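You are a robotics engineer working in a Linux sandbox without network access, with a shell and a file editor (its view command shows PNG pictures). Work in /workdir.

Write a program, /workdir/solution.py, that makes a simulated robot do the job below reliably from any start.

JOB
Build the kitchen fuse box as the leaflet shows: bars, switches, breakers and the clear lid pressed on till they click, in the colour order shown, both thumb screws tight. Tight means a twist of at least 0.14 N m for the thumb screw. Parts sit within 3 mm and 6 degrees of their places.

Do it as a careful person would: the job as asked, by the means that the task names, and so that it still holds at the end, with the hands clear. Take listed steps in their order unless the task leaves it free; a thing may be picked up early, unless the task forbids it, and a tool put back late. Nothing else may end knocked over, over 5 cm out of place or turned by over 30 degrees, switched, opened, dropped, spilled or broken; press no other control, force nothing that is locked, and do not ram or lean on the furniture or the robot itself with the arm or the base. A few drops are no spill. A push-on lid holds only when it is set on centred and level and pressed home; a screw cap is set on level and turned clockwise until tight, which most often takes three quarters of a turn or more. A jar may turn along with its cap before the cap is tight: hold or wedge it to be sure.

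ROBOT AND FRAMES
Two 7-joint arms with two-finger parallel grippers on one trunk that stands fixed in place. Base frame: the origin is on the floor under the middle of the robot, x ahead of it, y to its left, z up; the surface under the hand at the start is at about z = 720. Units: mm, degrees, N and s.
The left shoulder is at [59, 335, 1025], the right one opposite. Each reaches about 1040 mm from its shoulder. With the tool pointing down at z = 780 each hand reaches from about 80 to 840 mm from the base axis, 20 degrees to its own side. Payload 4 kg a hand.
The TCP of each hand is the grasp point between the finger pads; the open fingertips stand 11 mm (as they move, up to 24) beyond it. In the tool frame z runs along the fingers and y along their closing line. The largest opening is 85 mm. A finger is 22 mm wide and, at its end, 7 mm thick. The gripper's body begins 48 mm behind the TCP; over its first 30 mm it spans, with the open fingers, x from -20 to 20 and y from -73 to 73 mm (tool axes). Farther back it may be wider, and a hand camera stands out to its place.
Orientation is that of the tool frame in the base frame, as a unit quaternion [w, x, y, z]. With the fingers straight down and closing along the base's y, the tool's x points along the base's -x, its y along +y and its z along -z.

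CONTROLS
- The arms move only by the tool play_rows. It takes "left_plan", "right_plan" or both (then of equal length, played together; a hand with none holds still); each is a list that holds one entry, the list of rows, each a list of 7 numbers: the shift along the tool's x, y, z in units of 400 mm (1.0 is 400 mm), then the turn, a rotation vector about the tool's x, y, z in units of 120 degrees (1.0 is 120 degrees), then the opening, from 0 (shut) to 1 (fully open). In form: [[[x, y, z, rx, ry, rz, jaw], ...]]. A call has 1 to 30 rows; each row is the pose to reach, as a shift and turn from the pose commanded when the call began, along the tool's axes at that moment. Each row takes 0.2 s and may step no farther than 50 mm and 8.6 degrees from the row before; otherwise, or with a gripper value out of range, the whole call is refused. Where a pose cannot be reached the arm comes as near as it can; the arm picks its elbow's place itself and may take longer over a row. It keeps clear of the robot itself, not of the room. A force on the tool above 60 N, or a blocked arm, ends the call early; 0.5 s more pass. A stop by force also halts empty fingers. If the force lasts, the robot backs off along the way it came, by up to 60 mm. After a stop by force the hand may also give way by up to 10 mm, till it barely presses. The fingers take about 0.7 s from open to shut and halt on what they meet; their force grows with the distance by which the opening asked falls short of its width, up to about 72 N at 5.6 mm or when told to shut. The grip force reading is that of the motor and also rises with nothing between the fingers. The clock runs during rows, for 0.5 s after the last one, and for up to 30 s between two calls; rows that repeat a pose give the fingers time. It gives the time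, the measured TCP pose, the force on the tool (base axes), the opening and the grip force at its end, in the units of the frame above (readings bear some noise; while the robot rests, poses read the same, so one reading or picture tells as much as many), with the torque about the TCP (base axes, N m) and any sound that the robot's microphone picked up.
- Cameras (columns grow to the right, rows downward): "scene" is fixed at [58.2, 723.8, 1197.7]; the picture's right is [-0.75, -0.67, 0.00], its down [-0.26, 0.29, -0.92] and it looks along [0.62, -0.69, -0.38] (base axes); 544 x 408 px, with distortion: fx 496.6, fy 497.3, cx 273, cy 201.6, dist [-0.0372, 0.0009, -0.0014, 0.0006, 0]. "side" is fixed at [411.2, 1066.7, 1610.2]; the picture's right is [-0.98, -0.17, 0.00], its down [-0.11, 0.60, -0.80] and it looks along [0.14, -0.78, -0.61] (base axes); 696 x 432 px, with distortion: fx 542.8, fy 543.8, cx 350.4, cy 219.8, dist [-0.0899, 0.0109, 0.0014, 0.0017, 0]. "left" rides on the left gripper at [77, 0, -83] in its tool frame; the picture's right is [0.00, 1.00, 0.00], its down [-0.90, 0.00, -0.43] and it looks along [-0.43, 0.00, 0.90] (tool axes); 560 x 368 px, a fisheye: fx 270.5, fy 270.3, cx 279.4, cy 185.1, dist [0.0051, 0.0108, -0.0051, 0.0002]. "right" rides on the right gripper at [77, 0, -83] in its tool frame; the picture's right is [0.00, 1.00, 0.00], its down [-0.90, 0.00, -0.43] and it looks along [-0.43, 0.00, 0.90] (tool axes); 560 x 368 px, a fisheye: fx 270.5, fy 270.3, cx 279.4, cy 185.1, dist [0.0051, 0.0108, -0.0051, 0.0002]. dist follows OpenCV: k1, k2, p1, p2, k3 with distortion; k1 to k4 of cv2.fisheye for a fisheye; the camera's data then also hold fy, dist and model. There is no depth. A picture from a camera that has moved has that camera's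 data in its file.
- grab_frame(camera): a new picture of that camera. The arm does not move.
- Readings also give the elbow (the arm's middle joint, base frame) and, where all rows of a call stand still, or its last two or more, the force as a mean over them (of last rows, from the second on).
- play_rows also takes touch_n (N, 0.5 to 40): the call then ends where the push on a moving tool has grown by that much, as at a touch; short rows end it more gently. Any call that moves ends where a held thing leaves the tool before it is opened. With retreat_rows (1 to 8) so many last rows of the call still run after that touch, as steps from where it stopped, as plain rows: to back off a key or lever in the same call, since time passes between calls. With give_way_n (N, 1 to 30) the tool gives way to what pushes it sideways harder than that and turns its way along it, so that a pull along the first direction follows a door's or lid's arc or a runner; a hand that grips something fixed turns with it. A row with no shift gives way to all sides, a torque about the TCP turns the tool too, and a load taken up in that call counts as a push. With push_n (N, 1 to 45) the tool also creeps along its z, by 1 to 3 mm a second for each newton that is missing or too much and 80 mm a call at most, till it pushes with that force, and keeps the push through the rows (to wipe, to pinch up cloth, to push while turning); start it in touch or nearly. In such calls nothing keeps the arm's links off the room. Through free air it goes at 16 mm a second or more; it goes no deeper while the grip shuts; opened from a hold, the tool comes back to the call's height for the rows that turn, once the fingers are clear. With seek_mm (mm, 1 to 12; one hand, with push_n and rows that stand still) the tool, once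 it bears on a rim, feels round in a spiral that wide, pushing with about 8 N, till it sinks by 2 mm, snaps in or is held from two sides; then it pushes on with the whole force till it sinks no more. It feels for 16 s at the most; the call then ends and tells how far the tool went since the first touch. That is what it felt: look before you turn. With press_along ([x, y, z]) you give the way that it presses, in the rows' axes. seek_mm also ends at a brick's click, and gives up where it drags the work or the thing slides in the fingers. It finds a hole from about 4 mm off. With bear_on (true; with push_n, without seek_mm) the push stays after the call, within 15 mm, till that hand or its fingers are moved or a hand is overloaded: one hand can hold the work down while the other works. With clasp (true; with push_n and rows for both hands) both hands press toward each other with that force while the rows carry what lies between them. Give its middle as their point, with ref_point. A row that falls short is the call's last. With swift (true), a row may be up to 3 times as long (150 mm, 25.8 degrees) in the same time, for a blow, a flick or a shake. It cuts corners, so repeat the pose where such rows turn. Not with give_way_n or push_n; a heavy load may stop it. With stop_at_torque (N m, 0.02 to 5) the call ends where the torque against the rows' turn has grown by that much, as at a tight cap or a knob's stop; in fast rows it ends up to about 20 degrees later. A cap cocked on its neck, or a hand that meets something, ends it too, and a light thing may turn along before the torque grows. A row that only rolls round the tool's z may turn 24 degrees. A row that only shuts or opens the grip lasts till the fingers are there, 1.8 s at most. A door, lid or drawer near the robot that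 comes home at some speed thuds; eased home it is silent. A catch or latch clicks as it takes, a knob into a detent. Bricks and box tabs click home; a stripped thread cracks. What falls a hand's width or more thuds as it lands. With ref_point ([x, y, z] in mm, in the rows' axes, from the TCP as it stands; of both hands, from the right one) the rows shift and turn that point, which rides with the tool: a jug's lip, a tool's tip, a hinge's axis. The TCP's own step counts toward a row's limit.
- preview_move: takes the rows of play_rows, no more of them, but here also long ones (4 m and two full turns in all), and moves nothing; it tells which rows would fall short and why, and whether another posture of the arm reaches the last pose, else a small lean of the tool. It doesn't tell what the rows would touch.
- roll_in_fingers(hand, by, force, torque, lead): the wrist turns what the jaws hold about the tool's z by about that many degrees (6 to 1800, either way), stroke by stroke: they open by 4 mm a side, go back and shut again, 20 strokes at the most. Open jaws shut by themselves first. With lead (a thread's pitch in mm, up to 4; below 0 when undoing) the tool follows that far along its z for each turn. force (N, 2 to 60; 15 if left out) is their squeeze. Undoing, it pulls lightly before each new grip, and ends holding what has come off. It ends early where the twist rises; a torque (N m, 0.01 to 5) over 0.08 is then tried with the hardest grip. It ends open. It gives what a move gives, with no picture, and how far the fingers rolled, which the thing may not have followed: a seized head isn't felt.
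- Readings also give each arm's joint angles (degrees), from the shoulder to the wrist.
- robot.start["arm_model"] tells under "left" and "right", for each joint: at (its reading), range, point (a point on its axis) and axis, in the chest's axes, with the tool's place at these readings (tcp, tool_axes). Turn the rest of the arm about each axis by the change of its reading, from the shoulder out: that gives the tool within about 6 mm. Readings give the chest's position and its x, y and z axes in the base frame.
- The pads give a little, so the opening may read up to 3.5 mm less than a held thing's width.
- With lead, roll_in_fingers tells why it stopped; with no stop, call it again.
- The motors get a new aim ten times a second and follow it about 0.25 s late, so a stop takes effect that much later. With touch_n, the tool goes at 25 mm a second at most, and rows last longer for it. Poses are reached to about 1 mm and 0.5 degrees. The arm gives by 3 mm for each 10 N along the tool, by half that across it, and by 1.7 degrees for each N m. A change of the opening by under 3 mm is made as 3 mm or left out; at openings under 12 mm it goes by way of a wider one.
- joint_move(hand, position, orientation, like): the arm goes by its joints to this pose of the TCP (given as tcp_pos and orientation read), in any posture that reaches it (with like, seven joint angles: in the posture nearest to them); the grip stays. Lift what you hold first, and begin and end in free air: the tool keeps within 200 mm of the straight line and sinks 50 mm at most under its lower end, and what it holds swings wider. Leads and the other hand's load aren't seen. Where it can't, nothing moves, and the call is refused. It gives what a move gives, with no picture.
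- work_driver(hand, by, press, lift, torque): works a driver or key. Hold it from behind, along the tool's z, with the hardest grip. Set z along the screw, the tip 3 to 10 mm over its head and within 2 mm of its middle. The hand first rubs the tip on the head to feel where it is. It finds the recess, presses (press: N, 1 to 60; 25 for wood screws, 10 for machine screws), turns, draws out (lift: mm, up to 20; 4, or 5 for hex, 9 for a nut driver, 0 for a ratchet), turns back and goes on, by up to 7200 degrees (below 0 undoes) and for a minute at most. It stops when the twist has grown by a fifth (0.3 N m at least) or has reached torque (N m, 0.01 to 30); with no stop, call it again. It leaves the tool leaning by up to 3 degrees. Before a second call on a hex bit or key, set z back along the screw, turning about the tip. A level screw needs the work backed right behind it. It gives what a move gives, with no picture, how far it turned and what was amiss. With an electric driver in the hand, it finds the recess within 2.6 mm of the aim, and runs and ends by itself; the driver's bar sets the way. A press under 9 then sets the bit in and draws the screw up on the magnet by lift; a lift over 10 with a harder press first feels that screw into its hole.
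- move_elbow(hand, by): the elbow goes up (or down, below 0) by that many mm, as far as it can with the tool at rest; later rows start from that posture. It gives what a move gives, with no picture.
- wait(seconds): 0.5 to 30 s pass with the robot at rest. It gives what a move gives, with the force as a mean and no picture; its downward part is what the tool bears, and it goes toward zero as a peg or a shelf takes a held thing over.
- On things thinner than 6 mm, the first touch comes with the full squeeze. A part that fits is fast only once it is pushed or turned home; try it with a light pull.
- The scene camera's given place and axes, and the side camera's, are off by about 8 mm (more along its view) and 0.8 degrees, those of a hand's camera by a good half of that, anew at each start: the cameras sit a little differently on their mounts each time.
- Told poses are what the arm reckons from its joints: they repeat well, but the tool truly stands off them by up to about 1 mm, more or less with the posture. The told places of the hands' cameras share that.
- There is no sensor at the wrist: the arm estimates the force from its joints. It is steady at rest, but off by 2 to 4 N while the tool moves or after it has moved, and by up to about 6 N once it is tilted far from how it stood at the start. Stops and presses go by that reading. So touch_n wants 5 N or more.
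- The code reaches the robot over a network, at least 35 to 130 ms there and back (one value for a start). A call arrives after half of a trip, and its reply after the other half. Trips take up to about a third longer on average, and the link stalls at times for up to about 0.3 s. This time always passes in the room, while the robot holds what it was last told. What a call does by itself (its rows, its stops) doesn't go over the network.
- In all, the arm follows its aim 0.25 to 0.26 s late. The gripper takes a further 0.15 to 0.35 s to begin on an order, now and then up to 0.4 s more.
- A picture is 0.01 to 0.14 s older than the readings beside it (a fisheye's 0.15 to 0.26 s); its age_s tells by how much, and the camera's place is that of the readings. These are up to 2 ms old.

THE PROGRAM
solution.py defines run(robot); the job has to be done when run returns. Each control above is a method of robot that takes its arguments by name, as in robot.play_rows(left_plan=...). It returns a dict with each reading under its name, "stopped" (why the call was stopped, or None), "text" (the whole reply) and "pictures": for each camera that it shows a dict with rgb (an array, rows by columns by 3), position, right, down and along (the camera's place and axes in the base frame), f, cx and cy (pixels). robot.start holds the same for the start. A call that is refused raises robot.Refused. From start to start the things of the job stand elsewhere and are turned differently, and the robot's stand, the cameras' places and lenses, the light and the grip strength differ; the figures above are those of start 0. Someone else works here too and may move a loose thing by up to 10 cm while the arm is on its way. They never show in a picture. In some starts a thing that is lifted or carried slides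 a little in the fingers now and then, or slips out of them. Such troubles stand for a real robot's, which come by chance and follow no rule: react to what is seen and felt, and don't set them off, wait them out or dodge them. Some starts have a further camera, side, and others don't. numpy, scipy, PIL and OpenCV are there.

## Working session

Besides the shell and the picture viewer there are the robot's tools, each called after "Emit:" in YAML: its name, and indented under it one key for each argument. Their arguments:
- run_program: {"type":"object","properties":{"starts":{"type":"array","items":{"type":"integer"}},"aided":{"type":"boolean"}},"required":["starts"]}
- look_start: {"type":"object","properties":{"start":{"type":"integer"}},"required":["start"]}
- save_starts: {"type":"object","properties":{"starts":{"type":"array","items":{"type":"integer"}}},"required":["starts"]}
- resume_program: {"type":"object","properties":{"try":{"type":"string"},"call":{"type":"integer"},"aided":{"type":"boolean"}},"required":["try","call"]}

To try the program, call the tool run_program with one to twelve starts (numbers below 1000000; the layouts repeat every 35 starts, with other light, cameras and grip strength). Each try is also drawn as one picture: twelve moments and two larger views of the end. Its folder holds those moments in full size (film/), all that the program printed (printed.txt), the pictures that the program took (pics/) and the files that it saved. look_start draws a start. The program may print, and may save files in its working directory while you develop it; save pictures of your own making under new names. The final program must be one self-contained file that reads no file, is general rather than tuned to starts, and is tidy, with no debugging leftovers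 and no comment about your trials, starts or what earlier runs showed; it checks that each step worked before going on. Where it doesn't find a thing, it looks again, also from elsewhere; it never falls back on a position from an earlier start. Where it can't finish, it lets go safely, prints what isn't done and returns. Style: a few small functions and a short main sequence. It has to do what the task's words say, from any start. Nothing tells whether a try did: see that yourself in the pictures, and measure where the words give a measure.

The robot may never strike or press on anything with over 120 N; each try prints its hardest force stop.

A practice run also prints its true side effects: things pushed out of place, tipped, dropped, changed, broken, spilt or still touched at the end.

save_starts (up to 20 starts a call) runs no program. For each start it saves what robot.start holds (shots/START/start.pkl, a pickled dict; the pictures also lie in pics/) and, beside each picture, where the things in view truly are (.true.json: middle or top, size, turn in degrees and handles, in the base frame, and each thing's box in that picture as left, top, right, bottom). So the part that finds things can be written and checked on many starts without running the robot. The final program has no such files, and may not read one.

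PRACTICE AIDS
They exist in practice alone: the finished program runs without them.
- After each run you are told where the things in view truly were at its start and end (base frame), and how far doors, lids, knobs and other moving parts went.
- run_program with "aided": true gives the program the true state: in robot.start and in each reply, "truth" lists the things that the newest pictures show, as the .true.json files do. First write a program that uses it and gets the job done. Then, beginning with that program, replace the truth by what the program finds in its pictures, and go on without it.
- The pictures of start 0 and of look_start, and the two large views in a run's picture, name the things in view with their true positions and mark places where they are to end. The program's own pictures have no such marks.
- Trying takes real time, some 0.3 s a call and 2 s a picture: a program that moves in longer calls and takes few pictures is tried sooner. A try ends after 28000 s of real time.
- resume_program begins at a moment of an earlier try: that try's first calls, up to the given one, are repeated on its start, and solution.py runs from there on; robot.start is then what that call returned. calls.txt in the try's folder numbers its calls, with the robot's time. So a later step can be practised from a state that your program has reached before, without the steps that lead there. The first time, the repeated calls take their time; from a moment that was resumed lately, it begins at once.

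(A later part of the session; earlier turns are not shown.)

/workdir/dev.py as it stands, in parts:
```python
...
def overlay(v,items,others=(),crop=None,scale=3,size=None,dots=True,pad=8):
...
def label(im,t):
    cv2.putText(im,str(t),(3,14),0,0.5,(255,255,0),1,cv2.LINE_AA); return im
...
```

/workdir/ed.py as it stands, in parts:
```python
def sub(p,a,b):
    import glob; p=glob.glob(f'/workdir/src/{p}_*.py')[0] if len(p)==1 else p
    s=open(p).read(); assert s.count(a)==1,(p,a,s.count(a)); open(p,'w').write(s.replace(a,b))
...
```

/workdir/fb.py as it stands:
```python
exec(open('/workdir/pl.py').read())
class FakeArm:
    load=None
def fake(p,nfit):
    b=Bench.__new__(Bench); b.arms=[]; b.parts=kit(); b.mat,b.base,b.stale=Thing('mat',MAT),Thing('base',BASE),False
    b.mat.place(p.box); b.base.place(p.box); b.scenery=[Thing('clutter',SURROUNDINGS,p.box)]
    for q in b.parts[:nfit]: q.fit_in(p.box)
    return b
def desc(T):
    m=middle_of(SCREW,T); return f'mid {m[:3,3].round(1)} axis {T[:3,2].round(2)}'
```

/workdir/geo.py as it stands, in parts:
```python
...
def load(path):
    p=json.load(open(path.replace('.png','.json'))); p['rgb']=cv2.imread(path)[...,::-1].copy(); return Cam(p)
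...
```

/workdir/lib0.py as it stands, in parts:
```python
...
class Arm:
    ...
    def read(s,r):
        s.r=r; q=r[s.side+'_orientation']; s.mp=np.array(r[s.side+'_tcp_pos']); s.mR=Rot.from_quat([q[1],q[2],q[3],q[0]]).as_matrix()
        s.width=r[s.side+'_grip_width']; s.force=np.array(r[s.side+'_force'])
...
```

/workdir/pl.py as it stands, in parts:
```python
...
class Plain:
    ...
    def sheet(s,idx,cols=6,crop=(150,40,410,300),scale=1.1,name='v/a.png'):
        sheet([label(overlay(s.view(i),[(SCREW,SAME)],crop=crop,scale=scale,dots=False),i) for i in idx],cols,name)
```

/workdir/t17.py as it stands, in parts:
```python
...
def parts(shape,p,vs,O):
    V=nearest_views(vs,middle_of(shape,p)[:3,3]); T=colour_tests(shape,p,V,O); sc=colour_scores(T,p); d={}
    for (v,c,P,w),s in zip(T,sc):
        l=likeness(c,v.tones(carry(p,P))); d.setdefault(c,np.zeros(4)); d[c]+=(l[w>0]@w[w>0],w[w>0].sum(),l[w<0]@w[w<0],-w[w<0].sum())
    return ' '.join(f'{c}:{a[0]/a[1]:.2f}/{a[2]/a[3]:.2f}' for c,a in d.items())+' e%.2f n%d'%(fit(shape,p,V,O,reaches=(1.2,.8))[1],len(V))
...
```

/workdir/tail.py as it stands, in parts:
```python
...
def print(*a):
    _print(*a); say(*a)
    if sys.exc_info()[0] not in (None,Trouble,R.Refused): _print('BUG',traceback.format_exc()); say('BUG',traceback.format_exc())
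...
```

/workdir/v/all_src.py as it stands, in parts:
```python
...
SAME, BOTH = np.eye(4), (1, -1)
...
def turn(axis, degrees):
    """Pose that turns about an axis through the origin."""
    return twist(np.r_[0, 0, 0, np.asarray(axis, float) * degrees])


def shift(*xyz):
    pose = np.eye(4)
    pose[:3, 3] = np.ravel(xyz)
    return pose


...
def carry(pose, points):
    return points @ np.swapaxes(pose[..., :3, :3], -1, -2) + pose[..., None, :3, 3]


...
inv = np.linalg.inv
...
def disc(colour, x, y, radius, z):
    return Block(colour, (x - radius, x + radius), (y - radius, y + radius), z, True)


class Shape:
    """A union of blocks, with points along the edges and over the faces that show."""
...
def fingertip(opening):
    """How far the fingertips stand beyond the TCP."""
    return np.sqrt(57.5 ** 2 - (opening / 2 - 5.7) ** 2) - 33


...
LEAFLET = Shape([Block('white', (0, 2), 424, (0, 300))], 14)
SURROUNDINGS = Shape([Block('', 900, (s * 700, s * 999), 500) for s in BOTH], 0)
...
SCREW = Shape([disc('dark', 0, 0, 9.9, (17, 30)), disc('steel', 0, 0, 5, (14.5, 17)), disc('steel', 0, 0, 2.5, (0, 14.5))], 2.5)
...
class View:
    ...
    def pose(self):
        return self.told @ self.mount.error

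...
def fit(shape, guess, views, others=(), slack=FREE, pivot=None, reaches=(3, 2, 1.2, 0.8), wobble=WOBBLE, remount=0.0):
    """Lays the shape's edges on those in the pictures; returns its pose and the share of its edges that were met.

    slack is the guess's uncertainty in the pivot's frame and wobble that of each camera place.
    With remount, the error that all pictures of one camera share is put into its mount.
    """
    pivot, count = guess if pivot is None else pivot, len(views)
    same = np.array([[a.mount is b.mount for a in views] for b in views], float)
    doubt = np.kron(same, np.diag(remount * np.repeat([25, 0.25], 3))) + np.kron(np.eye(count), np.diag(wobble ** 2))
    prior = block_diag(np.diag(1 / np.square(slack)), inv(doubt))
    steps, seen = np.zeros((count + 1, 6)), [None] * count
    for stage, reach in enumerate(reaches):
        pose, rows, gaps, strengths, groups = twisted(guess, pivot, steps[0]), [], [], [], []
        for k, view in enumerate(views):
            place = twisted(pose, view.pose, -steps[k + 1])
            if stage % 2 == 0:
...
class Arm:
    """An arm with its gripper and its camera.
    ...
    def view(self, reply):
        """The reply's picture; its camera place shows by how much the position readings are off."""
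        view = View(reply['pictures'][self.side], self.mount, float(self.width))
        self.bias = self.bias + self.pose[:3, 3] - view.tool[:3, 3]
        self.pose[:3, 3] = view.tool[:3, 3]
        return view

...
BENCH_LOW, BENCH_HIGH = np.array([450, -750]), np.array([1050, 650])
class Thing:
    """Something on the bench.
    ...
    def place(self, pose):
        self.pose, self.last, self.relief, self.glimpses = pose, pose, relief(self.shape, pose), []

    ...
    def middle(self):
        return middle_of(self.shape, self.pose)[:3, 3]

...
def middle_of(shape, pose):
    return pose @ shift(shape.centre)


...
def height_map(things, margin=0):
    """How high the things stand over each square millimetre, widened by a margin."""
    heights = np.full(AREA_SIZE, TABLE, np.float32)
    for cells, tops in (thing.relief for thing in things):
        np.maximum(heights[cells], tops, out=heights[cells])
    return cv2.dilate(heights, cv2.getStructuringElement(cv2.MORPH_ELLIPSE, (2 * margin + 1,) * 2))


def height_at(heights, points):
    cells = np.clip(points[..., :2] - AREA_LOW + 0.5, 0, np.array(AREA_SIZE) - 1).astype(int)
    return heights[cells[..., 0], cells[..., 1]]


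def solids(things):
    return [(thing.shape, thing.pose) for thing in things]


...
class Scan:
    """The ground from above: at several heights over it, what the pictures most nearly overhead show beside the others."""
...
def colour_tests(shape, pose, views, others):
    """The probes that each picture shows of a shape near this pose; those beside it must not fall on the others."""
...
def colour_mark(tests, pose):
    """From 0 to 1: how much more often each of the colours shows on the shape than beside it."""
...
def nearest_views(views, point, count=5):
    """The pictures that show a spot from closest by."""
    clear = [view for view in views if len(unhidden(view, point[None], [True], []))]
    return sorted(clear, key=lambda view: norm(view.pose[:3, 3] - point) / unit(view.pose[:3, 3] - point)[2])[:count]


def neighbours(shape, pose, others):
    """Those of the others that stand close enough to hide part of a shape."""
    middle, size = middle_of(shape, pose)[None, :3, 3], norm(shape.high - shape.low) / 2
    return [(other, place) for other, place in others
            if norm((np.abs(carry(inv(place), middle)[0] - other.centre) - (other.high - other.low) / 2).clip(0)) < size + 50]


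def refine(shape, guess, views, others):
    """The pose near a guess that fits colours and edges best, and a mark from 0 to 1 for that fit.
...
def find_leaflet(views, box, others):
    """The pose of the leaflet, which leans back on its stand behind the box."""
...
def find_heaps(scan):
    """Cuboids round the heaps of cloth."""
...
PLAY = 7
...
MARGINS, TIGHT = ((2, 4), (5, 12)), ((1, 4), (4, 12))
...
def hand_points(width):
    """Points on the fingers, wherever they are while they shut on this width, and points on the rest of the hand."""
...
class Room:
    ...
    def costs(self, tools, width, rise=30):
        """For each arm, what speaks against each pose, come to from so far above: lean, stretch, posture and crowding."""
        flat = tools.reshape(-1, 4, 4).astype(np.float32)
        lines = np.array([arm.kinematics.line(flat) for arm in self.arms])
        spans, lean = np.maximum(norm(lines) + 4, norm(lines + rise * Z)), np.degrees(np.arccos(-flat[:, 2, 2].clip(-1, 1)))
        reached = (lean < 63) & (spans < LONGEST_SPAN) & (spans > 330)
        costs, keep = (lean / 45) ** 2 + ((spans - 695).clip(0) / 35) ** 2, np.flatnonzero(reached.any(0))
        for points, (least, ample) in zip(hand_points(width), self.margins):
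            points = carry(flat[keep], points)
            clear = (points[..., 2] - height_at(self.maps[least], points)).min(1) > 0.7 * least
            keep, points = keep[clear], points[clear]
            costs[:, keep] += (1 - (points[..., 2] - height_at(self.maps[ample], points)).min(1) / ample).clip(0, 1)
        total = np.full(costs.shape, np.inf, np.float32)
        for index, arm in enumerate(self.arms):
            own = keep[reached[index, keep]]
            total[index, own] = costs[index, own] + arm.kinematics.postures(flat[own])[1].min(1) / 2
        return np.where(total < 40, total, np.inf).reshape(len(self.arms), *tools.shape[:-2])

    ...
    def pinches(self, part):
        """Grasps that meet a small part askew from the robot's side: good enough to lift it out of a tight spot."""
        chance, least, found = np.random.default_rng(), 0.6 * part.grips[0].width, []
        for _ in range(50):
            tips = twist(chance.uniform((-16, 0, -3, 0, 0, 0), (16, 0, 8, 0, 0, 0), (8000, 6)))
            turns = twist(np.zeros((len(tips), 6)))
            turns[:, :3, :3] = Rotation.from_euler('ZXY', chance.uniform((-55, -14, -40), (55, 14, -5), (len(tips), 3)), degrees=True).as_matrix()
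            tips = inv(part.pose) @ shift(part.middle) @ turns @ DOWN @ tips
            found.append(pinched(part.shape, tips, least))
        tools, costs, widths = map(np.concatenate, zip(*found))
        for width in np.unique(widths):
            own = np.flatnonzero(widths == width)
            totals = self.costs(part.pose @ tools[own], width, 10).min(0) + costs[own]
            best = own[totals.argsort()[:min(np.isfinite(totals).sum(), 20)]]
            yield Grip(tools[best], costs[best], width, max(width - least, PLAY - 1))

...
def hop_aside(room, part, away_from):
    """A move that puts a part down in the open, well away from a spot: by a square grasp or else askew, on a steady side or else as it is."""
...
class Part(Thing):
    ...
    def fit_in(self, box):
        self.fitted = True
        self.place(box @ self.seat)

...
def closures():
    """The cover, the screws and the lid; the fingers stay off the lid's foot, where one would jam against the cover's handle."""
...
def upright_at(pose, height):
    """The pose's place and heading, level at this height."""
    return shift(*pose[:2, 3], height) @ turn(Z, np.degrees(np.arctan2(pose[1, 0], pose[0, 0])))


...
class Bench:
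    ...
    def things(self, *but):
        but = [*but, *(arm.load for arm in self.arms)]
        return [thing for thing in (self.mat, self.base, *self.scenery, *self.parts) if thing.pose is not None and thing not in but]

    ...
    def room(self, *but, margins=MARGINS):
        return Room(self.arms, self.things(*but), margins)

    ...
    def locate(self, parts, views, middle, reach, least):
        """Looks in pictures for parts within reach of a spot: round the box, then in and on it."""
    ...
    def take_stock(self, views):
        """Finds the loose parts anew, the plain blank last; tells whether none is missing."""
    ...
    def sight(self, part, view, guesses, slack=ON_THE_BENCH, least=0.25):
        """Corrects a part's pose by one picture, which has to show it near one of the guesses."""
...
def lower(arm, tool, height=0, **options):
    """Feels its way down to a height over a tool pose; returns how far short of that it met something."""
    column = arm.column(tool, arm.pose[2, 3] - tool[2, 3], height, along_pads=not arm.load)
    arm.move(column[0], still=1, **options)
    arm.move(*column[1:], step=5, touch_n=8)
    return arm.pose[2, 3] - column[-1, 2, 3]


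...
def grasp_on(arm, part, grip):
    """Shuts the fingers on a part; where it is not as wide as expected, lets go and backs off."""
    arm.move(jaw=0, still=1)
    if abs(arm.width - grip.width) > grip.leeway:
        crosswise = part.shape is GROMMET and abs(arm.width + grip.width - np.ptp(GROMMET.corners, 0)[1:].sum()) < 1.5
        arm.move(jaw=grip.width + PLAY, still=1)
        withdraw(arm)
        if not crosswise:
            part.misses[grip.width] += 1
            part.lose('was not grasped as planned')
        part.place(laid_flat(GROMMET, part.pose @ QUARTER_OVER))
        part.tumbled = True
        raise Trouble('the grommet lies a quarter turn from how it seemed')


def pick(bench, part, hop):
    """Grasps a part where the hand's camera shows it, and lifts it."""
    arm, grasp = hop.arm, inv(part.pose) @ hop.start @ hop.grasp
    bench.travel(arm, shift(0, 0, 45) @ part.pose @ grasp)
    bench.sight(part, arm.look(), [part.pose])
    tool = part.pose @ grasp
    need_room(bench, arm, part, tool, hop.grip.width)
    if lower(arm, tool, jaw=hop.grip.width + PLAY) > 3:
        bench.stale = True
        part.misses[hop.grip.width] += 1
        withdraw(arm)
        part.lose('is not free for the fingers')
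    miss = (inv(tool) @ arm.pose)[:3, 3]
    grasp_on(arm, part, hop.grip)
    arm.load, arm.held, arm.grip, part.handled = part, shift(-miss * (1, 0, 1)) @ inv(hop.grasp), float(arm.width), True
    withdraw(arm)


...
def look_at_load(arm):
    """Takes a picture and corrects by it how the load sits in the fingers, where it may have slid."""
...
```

View /workdir/v/a.png

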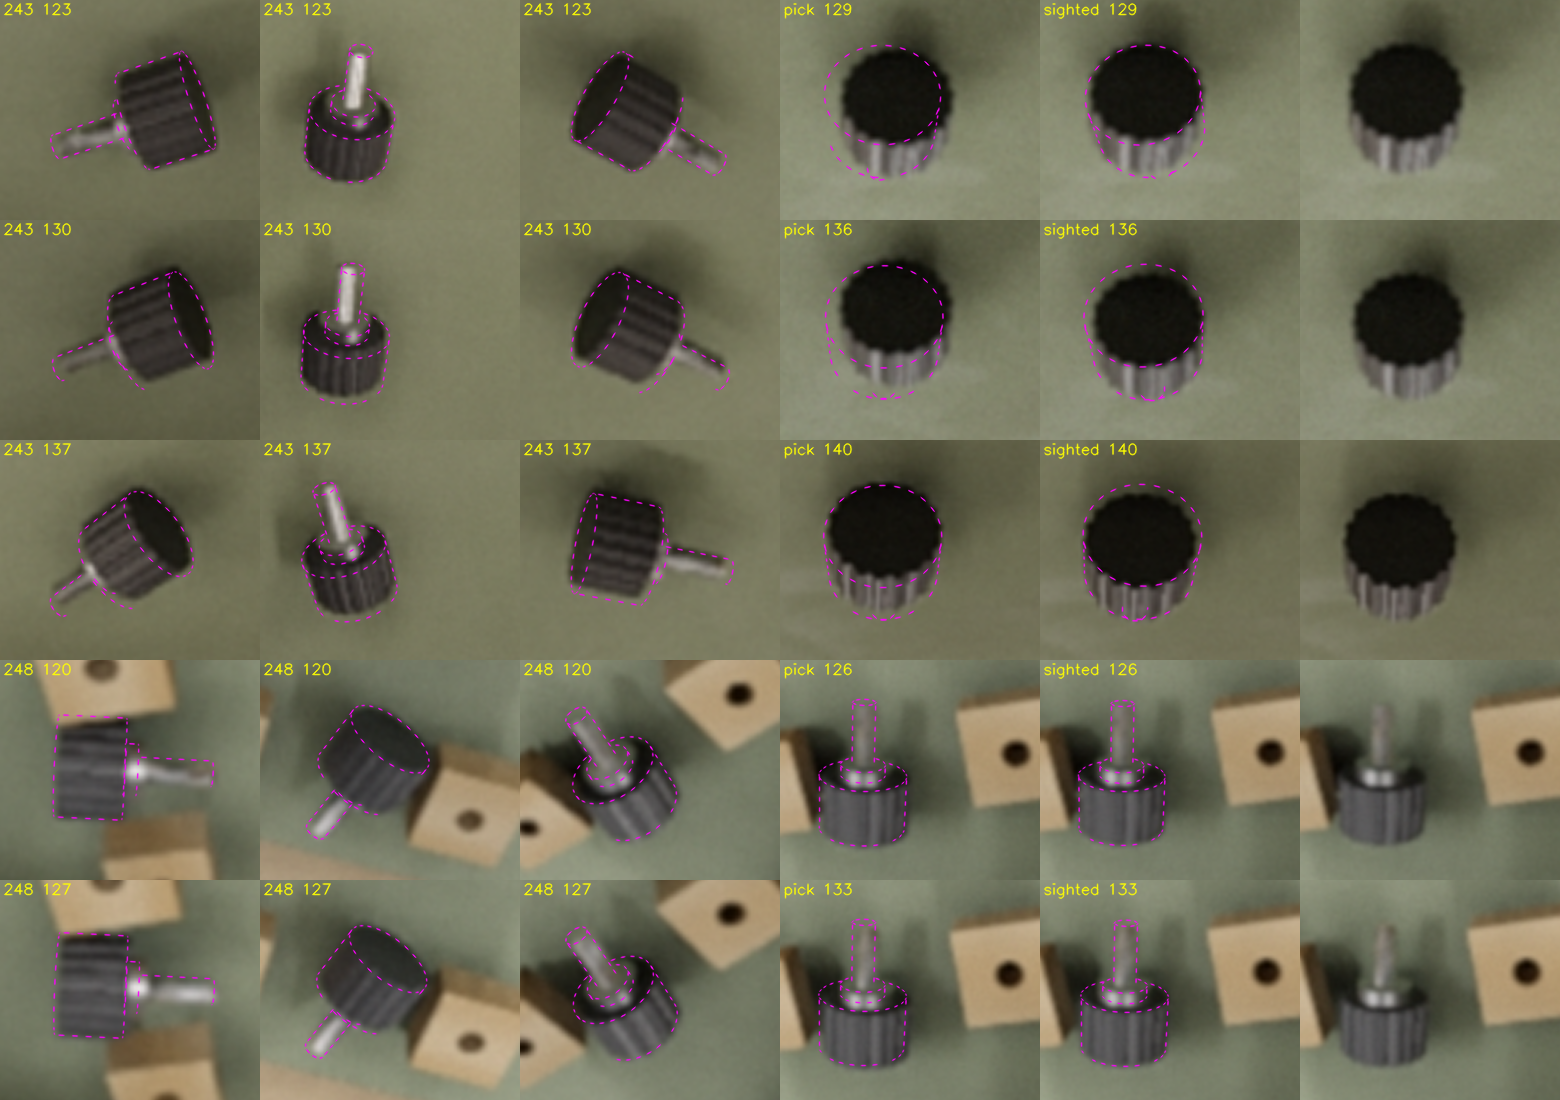

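```bash
cd /workdir && export OMP_NUM_THREADS=1 && cat src/d_kin.py | head -70; cat > t105.py <<'E'
exec(open('/workdir/fb.py').read())
ims=[]
g=closures()[1].grips[0]
for s,k,idx in ((241,132,(133,134)),(242,178,(179,180)),(243,141,(142,143)),(243,116,(117,118)),(240,118,(119,120)),(248,138,(139,140))):
    p=Plain(f'042_start{s}')
    T=shift(0,0,-45)@p.view(k).tool
    low=carry(T,hand_points(20)[0])[:,2].min()
    tip=(T@shift(0,0,fingertip(19.8)))[:3,3]
    print(s,k,'lowest',round(low-732,1),'tip centre over mat',round(tip[2]-732,1))
    for i in idx: ims.append(label(overlay(p.view(i,19.8),[(SCREW,SAME)],crop=(235,195,325,305),scale=3.2,dots=False),f'{s} {i}'))
sheet(ims,6)
E
timeout 500 python t105.py
```

```text
# ---------------------------------------------------------------- arm kinematics

UPPER_ARM, FOREARM, HAND = 420.8, 314.6, 309.5
LONGEST_SPAN = 731
SWIVELS = np.radians([0, 20, -20, 40, -40, 60, -60])[:, None]


def ball_angles(r):
    """The turns about z, y and z again that make up these rotations."""
    return np.stack([np.arctan2(r[..., 1, 2], r[..., 0, 2]), np.arccos(r[..., 2, 2].clip(-1, 1)), np.arctan2(r[..., 2, 1], -r[..., 2, 0])], -1)


class Kinematics:
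    """Shoulder, elbow and wrist as ball, hinge and ball: close enough to choose a posture."""

    def __init__(self, start, side):
        model = start['arm_model'][side]
        chest = shift(start['chest position'])
        chest[:3, :3] = np.array(start['chest axes']).T
        points = carry(chest, np.array(model['point']))
        self.shoulder = np.r_[points[0, :2], points[1, 2]]
        self.signs = np.array([-1, 1, 1, 1, 1, 1, 1] if side == 'left' else [1, 1, -1, 1, -1, 1, -1])
        self.limits = np.array(model['range']).T
        self.heading, self.flange = chest[:3, :3], np.eye(3)
        self.flange = self.orientation(np.array(model['at'])).T @ self.heading @ np.array(model['tool_axes']).T

    def orientation(self, joints):
        angles = joints * self.signs
        upper, bend, wrist = (Rotation.from_euler('ZYZ', part, degrees=True).as_matrix()
                              for part in (angles[..., :3], angles[..., 3:4] * Y, angles[..., 4:]))
        return self.heading @ upper @ bend @ wrist @ self.flange

    def line(self, tools):
        """From the shoulder to the wrist."""
        return tools[..., :3, 3] - HAND * tools[..., :3, 2] - self.shoulder

    def within_reach(self, tools):
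        """The poses, drawn in towards the shoulder where they are too far out."""
        line, tools = self.line(tools), tools.copy()
        tools[..., :3, 3] -= unit(line) * np.maximum(norm(line) - LONGEST_SPAN, 0)[..., None]
        return tools

    def postures(self, tools):
        """Joint angles for tool poses, with the elbow in several places, and how awkward each set is."""
        line = self.line(tools)[..., None, :]
        span, out = norm(line).clip(0, LONGEST_SPAN)[..., None], unit(line)
        level = unit(np.cross(Z, out))
        hinge = np.cos(SWIVELS) * level + np.sin(SWIVELS) * np.cross(out, level)
        along = (span ** 2 + UPPER_ARM ** 2 - FOREARM ** 2) / (2 * span)
        elbow = along * out + np.sqrt((UPPER_ARM ** 2 - along ** 2).clip(0)) * np.cross(out, hinge)
        upper, fore = (np.stack([np.cross(hinge, link), hinge, link], -1) for link in (unit(elbow), unit(span * out - elbow)))
        bend = np.arccos((upper[..., 2] * fore[..., 2]).sum(-1, keepdims=True))
        wrist = np.swapaxes(fore, -1, -2) @ tools[..., None, :3, :3] @ self.flange.T
        joints = np.degrees(np.concatenate([ball_angles(self.heading.T @ upper), bend, ball_angles(wrist)], -1)) * self.signs
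        spare = np.delete(np.minimum(joints - self.limits[0], self.limits[1] - joints), 3, -1).min(-1)
        cramped = (1 - spare / 35).clip(0) ** 2 + (1 - np.abs(joints[..., 5]) / 35).clip(0) ** 2
        return joints, 1.5 * SWIVELS.T[0] ** 2 + 6 * cramped + 100 * (spare < 5)
241 132 lowest 4.3 tip centre over mat 9.8
242 178 lowest 4.0 tip centre over mat 9.5
243 141 lowest 3.2 tip centre over mat 8.8
243 116 lowest 3.0 tip centre over mat 8.5
240 118 lowest 2.9 tip centre over mat 8.4
248 138 lowest 3.1 tip centre over mat 8.7
```

View /workdir/v/a.png

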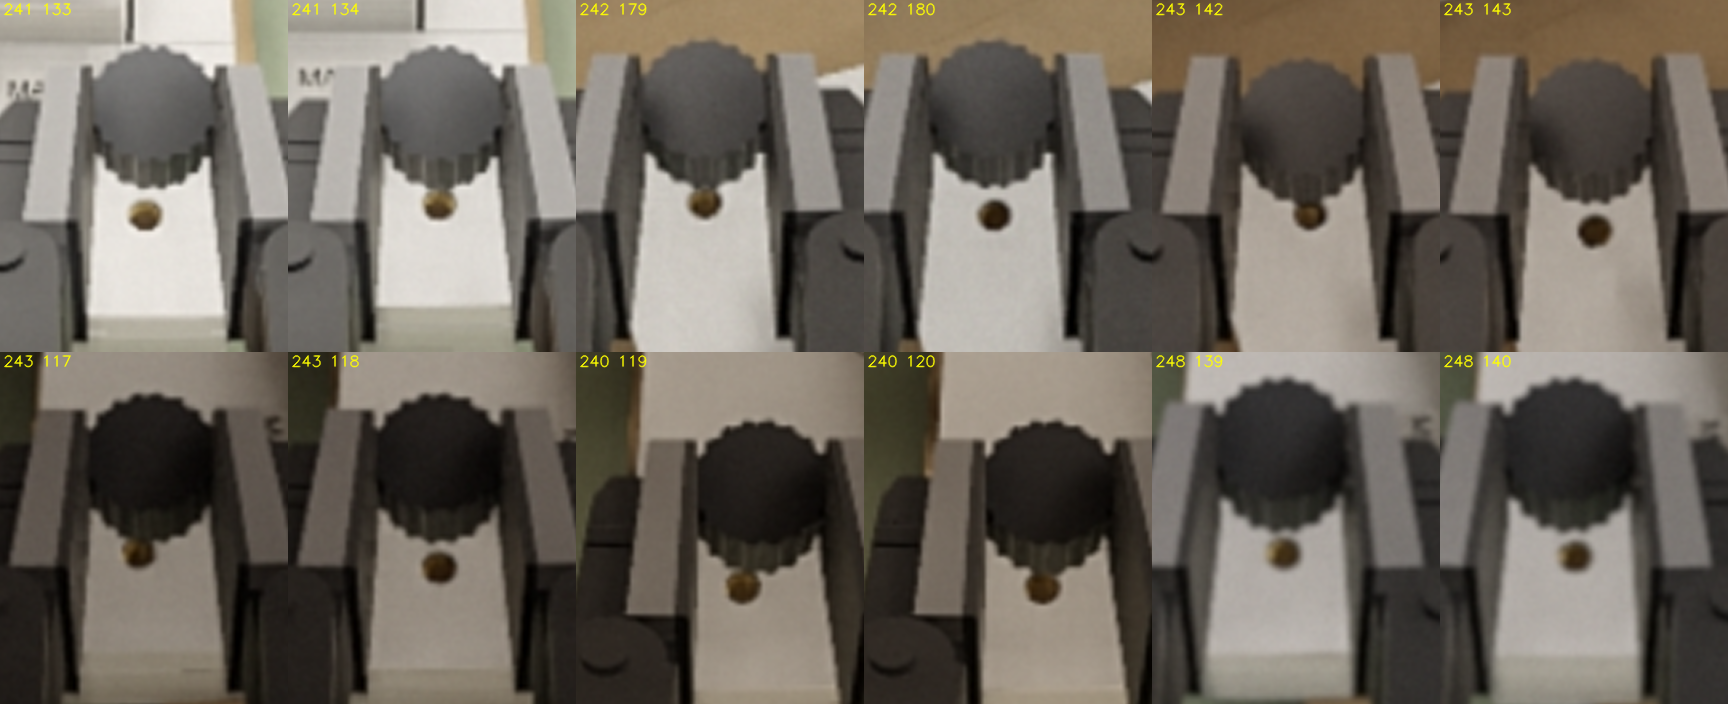

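```bash
cd /workdir && export OMP_NUM_THREADS=1 && cp -r src src_ctx16 && cat tail.py mk.sh ed.py; cat > t106.py <<'E'
exec(open('/workdir/fb.py').read())
def arms(s):
    st=pickle.load(open(f'shots/{s}/start.pkl','rb')); return [Arm(None if 0 else type('R',(),{'start':st})(),k) for k in('left','right')]
p=Plain('042_start243'); b=fake(p,16); b.arms=arms(243); sc=b.parts[17]
for k,idx,y in ((141,(142,143),1),):
    T=shift(0,0,-45)@p.view(k).tool
    sc.place(refine(SCREW,shift(610,-262,742)@turn(Z,200)@turn(Y,90)@shift(0,0,-15),[p.view(i) for i in (137,138,139)],[])[0]); print(desc(sc.pose))
    b.sight(sc,p.view(k),[sc.pose]); print(desc(sc.pose))
    a=b.arms[1]; a.load=sc; a.held=inv(T)@sc.pose; a.grip=19.8
    for i in idx:
        v=p.view(i,19.8); a.look=lambda:v; look_at_load(a); print(i,a.held[:3,2],a.held[:3,3],np.degrees(np.arccos(-a.held[2,2])))
E
timeout 500 python t106.py
```

```text
# ================= development tail (never part of the final program)
import pickle, time, os, traceback
np.set_printoptions(precision=1, suppress=True, linewidth=220)
OPT = {}
#OPTS
class Logged:
    def __init__(s, robot):
        s.robot=robot; s.start=robot.start; s.Refused=robot.Refused; s.log=[]; s.n=0; s.t=0; s.pics=0; s.truth={}
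    def __getattr__(s, name):
        f=getattr(s.robot,name)
        def call(**kw):
            r=f(**kw); s.n+=1; s.t=r.get('t',s.t); s.last=r
            for t in r.get('truth',()) if name=='grab_frame' else (): pass
            s.log.append((s.n,name,kw,{k:v for k,v in r.items() if k!='pictures'}))
            e=' | '.join(l for l in r['text'].split('\n') if l.strip() and not l.startswith(('t:','left_','right_','chest','left joints allow','right joints allow','taken','stops so far')))
            if name!='grab_frame':
                side='left' if 'left_plan' in kw or kw.get('hand')=='left' else 'right'
                if e or name=='joint_move' or 'push_n' in kw or 'stop_at_torque' in kw:
                    say('   .',name[:5],' '.join(f'{k[:5]}{v}' for k,v in kw.items() if k in('push_n','touch_n','swift'))+(f" w{r[side+'_grip_width']} g{r[side+'_grasp_force']} j7 {r[side+'_joint angles'][6]}" if 'stop_at_torque' in kw else ''),np.array(r[side+'_tcp_pos']),'F',np.array(r[side+'_force']),'M',r[side+'_ft_torque'],e.split('; the commanded')[0].replace('the force on the tool changed by as much as was asked','touch')[:170])
            else: s.pics+=1
            return r
        return call
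LOG=[]; DATA=[]; R=None; T0=time.time()
def say(*a):
    line=f'[{R.n} t{R.t:.0f} r{time.time()-T0:.0f}] '+' '.join(map(str,a)); LOG.append(line)
    with open('dev.txt','a') as f: f.write(line+'\n')
def vdat(v): return dict(n=getattr(v,'n',None),error=v.mount.error.copy(),white=v.mount.white.copy(),opening=v.opening,told=v.told)
def wrap(owner,name,before=None,after=None):
    f=owner[name] if isinstance(owner,dict) else getattr(owner,name)
    def g(*a,**k):
        c=before(*a,**k) if before else None; r=f(*a,**k)
        if after: after(c,r,*a,**k)
        return r
    if isinstance(owner,dict): owner[name]=g
    else: setattr(owner,name,g)
G=globals(); lean=lambda T:round(float(np.degrees(np.arccos(np.clip(-T[2,2],-1,1)))))
def pz(p): return 'None' if p.pose is None else f'{p.middle} up{p.pose[2,:3]} yaw{np.degrees(np.arctan2(p.pose[1,1],p.pose[0,1])):.0f}'
def true_of(p):
    ts=[t for t in R.last.get('truth',()) if 'centre' in t]
    if not ts or p.pose is None: return ''
    t=min(ts,key=lambda t:norm(np.array(t['centre'])-p.middle)); return f"TRUE {t['name']} {np.array(t['centre'])-p.middle} yaw{t.get('yaw')} tilt{t.get('tilt')}"
def snap(b): return dict(parts=[(p.pose,p.sure,False,p.fitted,p.tumbled,p.handled,p.last) for p in b.parts],box=b.base.pose,scenery=[(t.name,[(x.mid,x.half) for x in t.shape.blocks],t.pose) for t in b.scenery],arms=[dict(error=a.mount.error,white=a.mount.white,bias=a.bias,held=a.held,grip=a.grip,jaw=a.jaw,load=b.parts.index(a.load) if a.load else None) for a in b.arms])
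def restore(b,s):
    for p,(pose,p.sure,_,p.fitted,p.tumbled,p.handled,p.last) in zip(b.parts,s['parts']):
        if pose is not None: p.place(pose)
    b.mat.place(s['box']); b.base.place(s['box'])
    b.scenery=[Thing(n,LEAFLET if n=='leaflet' else Shape([Block('',*zip(m-h,m+h)) for m,h in bl],0),pose) for n,bl,pose in s['scenery']]
    for a,d in zip(b.arms,s['arms']):
        a.mount.error,a.mount.white,a.held,a.grip,a.jaw=d['error'],d['white'],d['held'],d['grip'],d['jaw']; a.load=None if d['load'] is None else b.parts[d['load']]
LASTFIT=[]
wrap(G,'fit',after=lambda c,r,*a,**k:LASTFIT.append(r[1]))
def _look(c,r,a): r.n=R.n; DATA.append(('look',R.n,a.side,vdat(r),R.last.get('truth')))
wrap(Arm,'look',after=_look)
def _adv(b,p): DATA.append(('state',R.n,b.parts.index(p),snap(b))); pickle.dump((R.log,DATA),open('log.pkl','wb'))
wrap(G,'advance',before=_adv,after=lambda c,r,b,p:p.fitted and say('FITTED',p.name))
wrap(G,'next_hop',after=lambda c,r,b,p:say('HOP',r[0].name,pz(r[0]),r[1].arm.side,f'w{r[1].grip.width:.0f} lean {lean(r[1].start@r[1].grasp)}>{lean(r[1].target@r[1].grasp)} cost {r[1].cost:.1f} to',middle_of(r[0].shape,r[1].target)[:3,3],'up',r[1].target[2,:3]))
wrap(G,'calibrate',after=lambda c,r,v,b:say('calibrated',untwist(r[0]),round(r[1],2),[(untwist(m.error),m.white) for m in {x.mount for x in v}]))
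wrap(G,'find_box',after=lambda c,r,v:say('box',untwist(r[0]),round(r[1],2)))
wrap(Bench,'take_stock',after=lambda c,r,b,v:say('stock',r,[(t.name,t.middle) for t in b.scenery],''.join(f"\n      {p.name} {pz(p)} {getattr(p,'mark',0):.2f}" for p in b.loose())))
wrap(Bench,'search',before=lambda b,p:(say('search',p.name,pz(p)),DATA.append(('search',R.n,b.parts.index(p),snap(b)))),after=lambda c,r,b,p:say('  found',pz(p),f"{getattr(p,'mark',0):.2f}",true_of(p)))
def _s0(b,p,v,g,s=ON_THE_BENCH,l=0): DATA.append(('sight',v.n,b.parts.index(p),snap(b),g,s)); return middle_of(p.shape,g[0])
wrap(Bench,'sight',before=_s0,after=lambda c,r,b,p,v,g,*s:say('  sight',p.name,apart(middle_of(p.shape,p.pose),c),np.round(r,2).tolist(),true_of(p)))
def _b0(b,v,*h): LASTFIT.clear(); DATA.append(('box',v.n,snap(b))); return b.base.pose
wrap(Bench,'box_in',before=_b0,after=lambda c,r,b,v,*h:say('  box',np.round(apart(r,c),2).tolist(),np.round(LASTFIT,2).tolist()))
def _l0(a): LASTFIT.clear(); return a.held
def _l1(c,r,a):
    DATA.append(('load',r.n,a.load.name,c,a.held,a.grip)); p=Thing('',a.load.shape,r.tool@a.held); m=shift(a.load.shape.centre)
    say('  load',apart(a.held@m,c@m),f'{LASTFIT[0]:.2f} w{a.width} g{r.tool[2,:3]*-1}',true_of(p))
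wrap(G,'look_at_load',before=_l0,after=_l1)
wrap(G,'lower',after=lambda c,r,a,*x,**k:r>1 and say('  lower short',round(r,1)))
wrap(G,'feel_in',after=lambda c,r,a,tool,rel:(say('  in at',apart(a.pose,tool),'release',round(rel,1)),setattr(a,'aimed',tool)))
wrap(G,'press_home',after=lambda c,r,a,p:say('  pressed',apart(a.pose,a.aimed),a.snapped))
wrap(G,'tell_way_up',after=lambda c,r,b,p:(say('  way up',pz(p),true_of(p)),DATA.append(('wayup',R.n,p.pose))))
wrap(G,'check',after=lambda c,r,b,a,p:say('  check',np.round(p.offset(b.base.pose@p.seat),1)))
wrap(G,'fit_part',after=lambda c,r,b,p:p.shape is LID and min(b.arms,key=lambda a:norm(a.pose[:3,3]-p.middle)).look())
wrap(G,'fly',after=lambda c,r,a,*x:OPT.get('fly') and say('  fly',a.side,a.pose[:3,3],a.joints.round()))
_print=print
import sys
def print(*a):
    _print(*a); say(*a)
    if sys.exc_info()[0] not in (None,Trouble,R.Refused): _print('BUG',traceback.format_exc()); say('BUG',traceback.format_exc())
_run=run
def run(robot):
    global R
    R=Logged(robot)
    if 'choose' in OPT: OPT.update(OPT['choose'](robot.start['t']))
    if 'resume' in OPT:
        log,data=pickle.load(open(f"/workdir/runs/{OPT['resume'][0]}/log.pkl",'rb')); first=pickle.load(open(f"/workdir/runs/{OPT['resume'][0]}/start.pkl",'rb'))
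        now=dict(first); now.update({k:v for k,v in robot.wait(seconds=.5).items() if k!='pictures'}); now['pictures']={k:robot.grab_frame(camera=k)['pictures'][k] for k in('left','right')}; R.start=now
        state=[d for d in data if d[0]=='state' and d[1]==OPT['resume'][1]][-1][3]; Bench.survey=lambda b:restore(b,state)
    pickle.dump({k:v for k,v in R.start.items() if k!='pictures'},open('start.pkl','wb'))
    fp=G['fit_part']
    if 'hook' in OPT: OPT['hook']()
    def fit_part(b,p):
        if b.parts.index(p) not in OPT.get('only',range(19)): return True
        if 'patience' not in OPT: return fp(b,p)
        left=OPT['patience']*4+8
        while left>0 and not p.fitted: left-=1 if attempt(advance,b,p) else 4
        if not p.fitted: say('GIVING UP',p.name)
        return p.fitted or OPT.get('go_on')
    G['fit_part']=fit_part
    try: _run(R)
    except Exception: print(traceback.format_exc())
    finally: pickle.dump((R.log,DATA),open('log.pkl','wb')); _print('calls',R.n,'pics',R.pics,'t',R.t,'real',round(time.time()-T0),'cpu',round(time.process_time()))
#!/bin/bash
# mk.sh 'OPT.update(...)' -> solution.py with dev tail ; mk.sh final -> plain
cd /workdir
if [ "$1" = final ]; then cat src/*.py > solution.py; else (cat src/*.py; python3 -c "import sys;print(open('tail.py').read().replace('#OPTS',sys.argv[1]))" "$1") > solution.py; fi
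python3 -c "import ast;ast.parse(open('/workdir/solution.py').read())" && wc -l solution.py
def sub(p,a,b):
    import glob; p=glob.glob(f'/workdir/src/{p}_*.py')[0] if len(p)==1 else p
    s=open(p).read(); assert s.count(a)==1,(p,a,s.count(a)); open(p,'w').write(s.replace(a,b))
def between(p,a,b,new):
    import glob; p=glob.glob(f'/workdir/src/{p}_*.py')[0] if len(p)==1 else p
    s=open(p).read(); i=s.index(a); j=s.index(b,i) if b else len(s); open(p,'w').write(s[:i]+new+s[j:])
mid [ 610.8 -262.2  739.7] axis [-0.93 -0.36 -0.02]
mid [ 612.  -262.6  739.1] axis [-0.95 -0.3  -0.02]
142 [ 0.89  0.01 -0.46] [-27.78  -0.85  40.6 ] 62.76144251843374
143 [ 0.89  0.01 -0.46] [-27.73  -0.9   40.73] 62.51942685913809
```

```bash
cd /workdir && export OMP_NUM_THREADS=1 && cat > e11.py <<'E'
from ed import *
sub('c',"same = np.array([[a.mount is b.mount for a in views] for b in views], float)","same = np.reshape([a.mount is b.mount for a in views for b in views], (count, count))")
sub('h',"(lean < 63)","(lean < 68)")
sub('h','''        """Grasps that meet a small part askew from the robot's side: good enough to lift it out of a tight spot."""
        chance, least, found = np.random.default_rng(), 0.6 * part.grips[0].width, []
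''','''        """Grasps that meet a small part askew from the robot's side, a screw even by its thread: good enough to lift it out of a tight spot."""
        chance, least, found = np.random.default_rng(), 4 if part.shape is SCREW else 0.6 * part.grips[0].width, []
''')
sub('k',"if abs(arm.width - grip.width) > grip.leeway:","if abs(arm.width - grip.width) > grip.leeway or arm.width < 1.5:")
sub('k','''def pick(bench, part, hop):''','''def deeper(bench, part, tool, width):
    """How far below its plan a grasp is made: the pads would hold a lying screw by their corners unless they all but touch the ground."""
    points = carry(tool, hand_points(round(width))[0])
    spare = (points[:, 2] - height_at(height_map(bench.things(part), 1), points)).min()
    return np.clip(spare - 0.8, 0, 3) if part.shape is SCREW and abs(part.pose[2, 2]) < 0.3 else 0


def pick(bench, part, hop):''')
sub('k',"if lower(arm, tool, jaw=hop.grip.width + PLAY) > 3:","if lower(arm, tool, -deeper(bench, part, tool, hop.grip.width), jaw=hop.grip.width + PLAY) > 3:")
E
python e11.py; grep -h "load" runs/037_*/dev.txt | grep -o " w[0-9.]*" | sort | uniq -c | sort -k2 | awk '{printf "%s:%s ",$2,$1}' | cut -c1-900; echo
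cat > t107.py <<'E'
exec(open('/workdir/fb.py').read())
def arms(s):
    st=pickle.load(open(f'shots/{s}/start.pkl','rb')); return [Arm(type('R',(),{'start':st})(),k) for k in('left','right')]
p=Plain('042_start249'); b=fake(p,0); b.arms=arms(249); p.box=upright_at(p.box,732)
views=[p.view(i) for i in range(12)]
b.scenery=[Thing('leaflet',LEAFLET,find_leaflet(views,p.box,solids([b.base]))[0]),Thing('clutter',SURROUNDINGS,p.box),*find_heaps(Scan(views,[b.mat],[],BENCH_LOW,BENCH_HIGH))]
for q in b.parts[:15]: q.fit_in(p.box)
b.parts[15].place(shift(0,0,0)@p.box@shift(0,285,0))
print(b.take_stock(views) if 0 else '')
for q in b.parts[15:]: q.pose=None
b.locate(b.parts[15:],views,p.box[:2,3],520,0)
print([(q.name,q.middle.round().tolist()) for q in b.parts[15:]])
sc=max(b.parts[16:18],key=lambda q:q.middle[0]); ims=[]
def state(call,k): 
    M=p.M; return ('state',call,15,dict(parts=[(q.pose,q.sure,False,q.fitted,q.tumbled,q.handled,q.last) for q in b.parts],box=p.box,scenery=[(t.name,[(x.mid,x.half) for x in t.shape.blocks],t.pose) for t in b.scenery],
 arms=[dict(error=M[s].error,white=M[s].white,bias=0,held=SAME,grip=0,jaw=85,load=None) for s in('left','right')]))
for q in b.parts[15:]: q.sure=q.pose[2,2]>.9; q.tumbled=not q.sure
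states=[]
for a in (88,95,102):
    vs=[p.view(i) for i in range(a,a+6)]; spot=sc.middle; sc.pose=None
    b.locate([sc],vs[:3],spot[:2],90,0.5)
    if sc.pose is None: b.locate([sc],vs,spot[:2],230,0)
    print(a,desc(sc.pose)); sc.sure=True; sc.handled=a>88; states.append(state(p.grabs[a+5][0],0)); print(states[-1][1])
    for v in (vs[2],vs[3],vs[4],p.view(a+6)): ims.append(label(overlay(v,[(SCREW,sc.pose)],size=(260,220),pad=14),f'{a}'))
    for _ in range(3):
        t=time.time(); h=hop_aside(b.room(sc,margins=TIGHT),sc,p.box[:3,3])
        print('   ',h and (h.arm.side,h.grip.width,round(h.cost,1),np.degrees(np.arccos(-(h.start@h.grasp)[2,2])).round(),np.degrees(np.arccos(-(h.target@h.grasp)[2,2])).round(),h.target[2,:3].round(1)),round(time.time()-t,1))
pickle.dump(([],states),open('runs/042_start249/log.pkl','wb'))
sheet(ims,4)
E
cp shots/249/start.pkl runs/042_start249/start.pkl; timeout 550 python t107.py
```

```text
w11.8:4 w11.9:4 w12.0:32 w12.1:4 w12.2:4 w17.5:1 w17.6:2 w17.7:1 w17.8:1 w19.2:1 w19.5:17 w19.6:22 w19.7:3 w19.8:2 w19.9:3 w20.0:10 w28.0:1 w28.1:3 w28.2:2 w31.2:1 w31.6:2 w31.8:16 w31.9:28 w32.0:49 w32.3:2 w32.8:1 w35.8:2 w35.9:10 w36.0:10 w36.1:2 w44.7:45 w44.8:121 w44.9:17 w45.1:8 w45.2:10 w48.8:1 w49.2:1 w49.3:1 w53.1:4 w53.2:6 w53.3:4 w53.4:2 w53.5:2 w53.6:4 w53.8:2 w55.9:11 w56.0:52 w56.1:7 w56.2:8 w61.2:1 w9.6:3 


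[('cover', [708.0, 292.0, 749.0]), ('thumb screw', [576.0, -91.0, 742.0]), ('thumb screw', [822.0, 43.0, 730.0]), ('clear lid', [533.0, 271.0, 746.0])]
88 mid [822.8  43.5 729.9] axis [ 0.37 -0.93  0.  ]
671
    ('right', np.int64(15), np.float64(5.7), np.float64(29.0), np.float64(9.0), array([0.9, 0.5, 0. ])) 30.2
    ('left', np.int64(21), np.float64(6.6), np.float64(22.0), np.float64(22.0), array([1., 0., 0.])) 29.1
    ('right', np.int64(15), np.float64(5.4), np.float64(26.0), np.float64(13.0), array([1. , 0.3, 0. ])) 23.8
95 mid [823.7  18.8 729.9] axis [-0.36  0.93  0.  ]
702
    ('right', np.int64(33), np.float64(5.9), np.float64(24.0), np.float64(10.0), array([ 1. , -0.3,  0. ])) 28.0
    ('left', np.int64(33), np.float64(6.0), np.float64(21.0), np.float64(21.0), array([1., 0., 0.])) 27.4
    ('right', np.int64(33), np.float64(5.7), np.float64(24.0), np.float64(10.0), array([ 0.9, -0.5,  0. ])) 28.6
102 mid [823.3  16.8 729.9] axis [-0.4   0.92  0.  ]
732
    ('right', np.int64(33), np.float64(6.1), np.float64(25.0), np.float64(6.0), array([ 0.9, -0.5,  0. ])) 29.1
    ('right', np.int64(33), np.float64(5.9), np.float64(22.0), np.float64(8.0), array([ 1. , -0.3,  0. ])) 25.5
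    ('right', np.int64(33), np.float64(6.0), np.float64(24.0), np.float64(6.0), array([ 0.9, -0.5,  0. ])) 28.1
```

View /workdir/v/a.png

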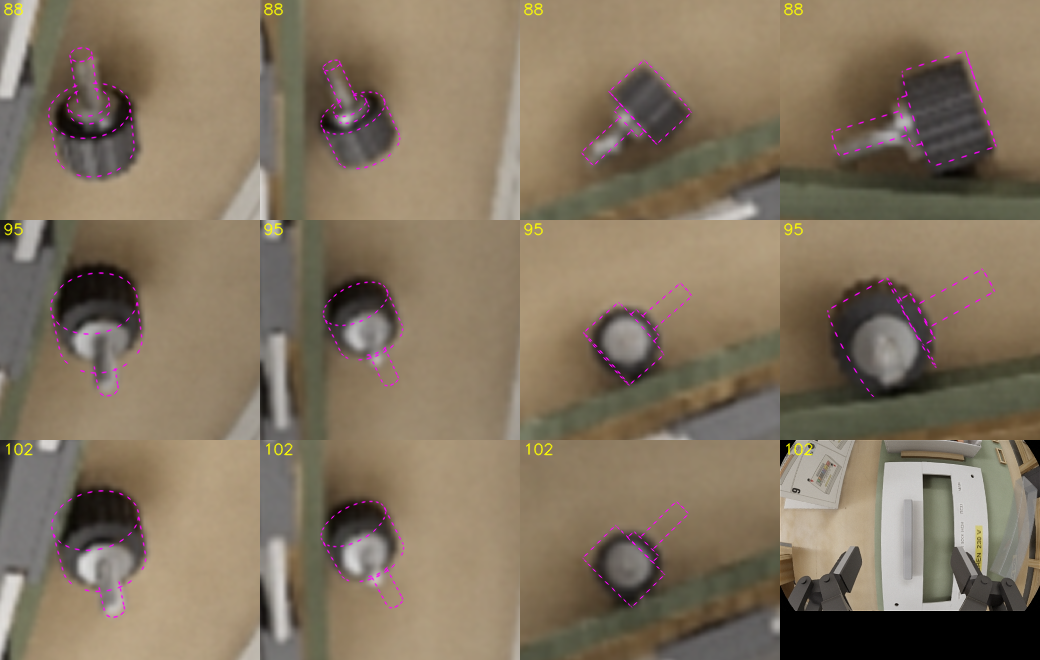

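```bash
cd /workdir && export OMP_NUM_THREADS=1 && cat > t108.py <<'E'
exec(open('/workdir/fb.py').read())
def mk(r,z=14.5): return Shape([disc('dark', 0, 0, 9.9, (17, 30)), disc('steel', 0, 0, r, (z, 17)), disc('steel', 0, 0, 2.5, (0, z))], 2.5)
shapes=[mk(5),mk(5.5),mk(6),mk(6.5),mk(6,15.5),mk(4)]
def lying(x,y,z,ax): return shift(x,y,z)@turn(Z,np.degrees(np.arctan2(ax[1],ax[0])))@turn(Y,90)@shift(0,0,-15)
cases=[(249,95,6,15,shift(820,26,750)@turn(X,180)),(249,95,6,15,lying(823.7,18.8,729.9,(-.36,.93))),(249,102,6,15,shift(820,26,750)@turn(X,180)),(249,102,6,15,lying(823.7,18.8,729.9,(-.36,.93))),
(249,88,6,15,lying(822.8,43.5,729.9,(.37,-.93))),(243,123,3,16,lying(597.6,-264.5,741,(-1,0))),(243,130,3,16,lying(605,-264.4,742,(-1,-.06))),(243,137,3,16,lying(610.9,-262.2,742,(-.93,-.36))),(248,120,3,16,lying(552.3,-157.9,742,(.97,-.25))),(248,127,3,16,lying(553.1,-156.5,742,(.97,-.25)))]
ims=[]
for s,a,n,nf,T in cases:
    p=Plain(f'042_start{s}'); b=fake(p,nf); vs=[p.view(i) for i in range(a,a+n)]; oth=solids(b.things(b.mat)); out=[]
    for sh in shapes:
        P,m=refine(sh,T,vs,oth); nv=nearest_views(vs,middle_of(sh,P)[:3,3]); out.append((m,colour_mark(colour_tests(sh,P,nv,neighbours(sh,P,oth)),P)))
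        if sh is shapes[2] and a in (95,88,123,120) and (a!=95 or T[2,2]<-.5): ims+=[overlay(v,[(sh,P)],size=(260,220),pad=10) for v in vs[-3:]]
    print(s,a,desc(P),' '.join(f'{m:.2f}/{c:.2f}' for m,c in out))
sheet(ims,6)
E
timeout 550 python t108.py
```

```text
249 95 mid [821.2  25.8 734.2] axis [ 0.   -0.06 -1.  ] 0.34/0.34 0.44/0.40 0.43/0.41 0.45/0.44 0.46/0.42 0.35/0.34
249 95 mid [824.   17.5 725.9] axis [-0.35  0.94 -0.02] 0.34/0.31 0.32/0.30 0.35/0.33 0.35/0.33 0.34/0.33 0.33/0.30
249 102 mid [819.6  25.1 737.7] axis [ 0.03 -0.1  -0.99] 0.39/0.37 0.45/0.41 0.50/0.44 0.49/0.45 0.48/0.42 0.34/0.31
249 102 mid [822.8  17.  729.2] axis [-0.37  0.93  0.02] 0.34/0.32 0.34/0.32 0.34/0.32 0.35/0.33 0.32/0.30 0.32/0.30
249 88 mid [822.8  43.5 730.2] axis [ 0.37 -0.93  0.01] 0.51/0.52 0.51/0.52 0.52/0.52 0.50/0.51 0.50/0.51 0.50/0.53
243 123 mid [ 597.5 -264.3  739.5] axis [-1.    0.   -0.02] 0.50/0.66 0.52/0.66 0.55/0.69 0.55/0.69 0.54/0.67 0.49/0.69
243 130 mid [ 605.1 -264.2  739.4] axis [-1.   -0.07 -0.02] 0.48/0.60 0.51/0.60 0.52/0.62 0.52/0.63 0.52/0.59 0.49/0.61
243 137 mid [ 610.8 -262.1  739.4] axis [-0.94 -0.34 -0.01] 0.53/0.64 0.56/0.65 0.55/0.60 0.53/0.65 0.54/0.63 0.48/0.61
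248 120 mid [ 552.3 -157.7  742.3] axis [ 0.97 -0.26 -0.01] 0.47/0.67 0.49/0.69 0.53/0.68 0.53/0.68 0.47/0.65 0.45/0.70
248 127 mid [ 553.2 -156.4  741.1] axis [ 0.97 -0.26  0.  ] 0.49/0.72 0.49/0.71 0.55/0.72 0.54/0.68 0.51/0.66 0.45/0.70
```

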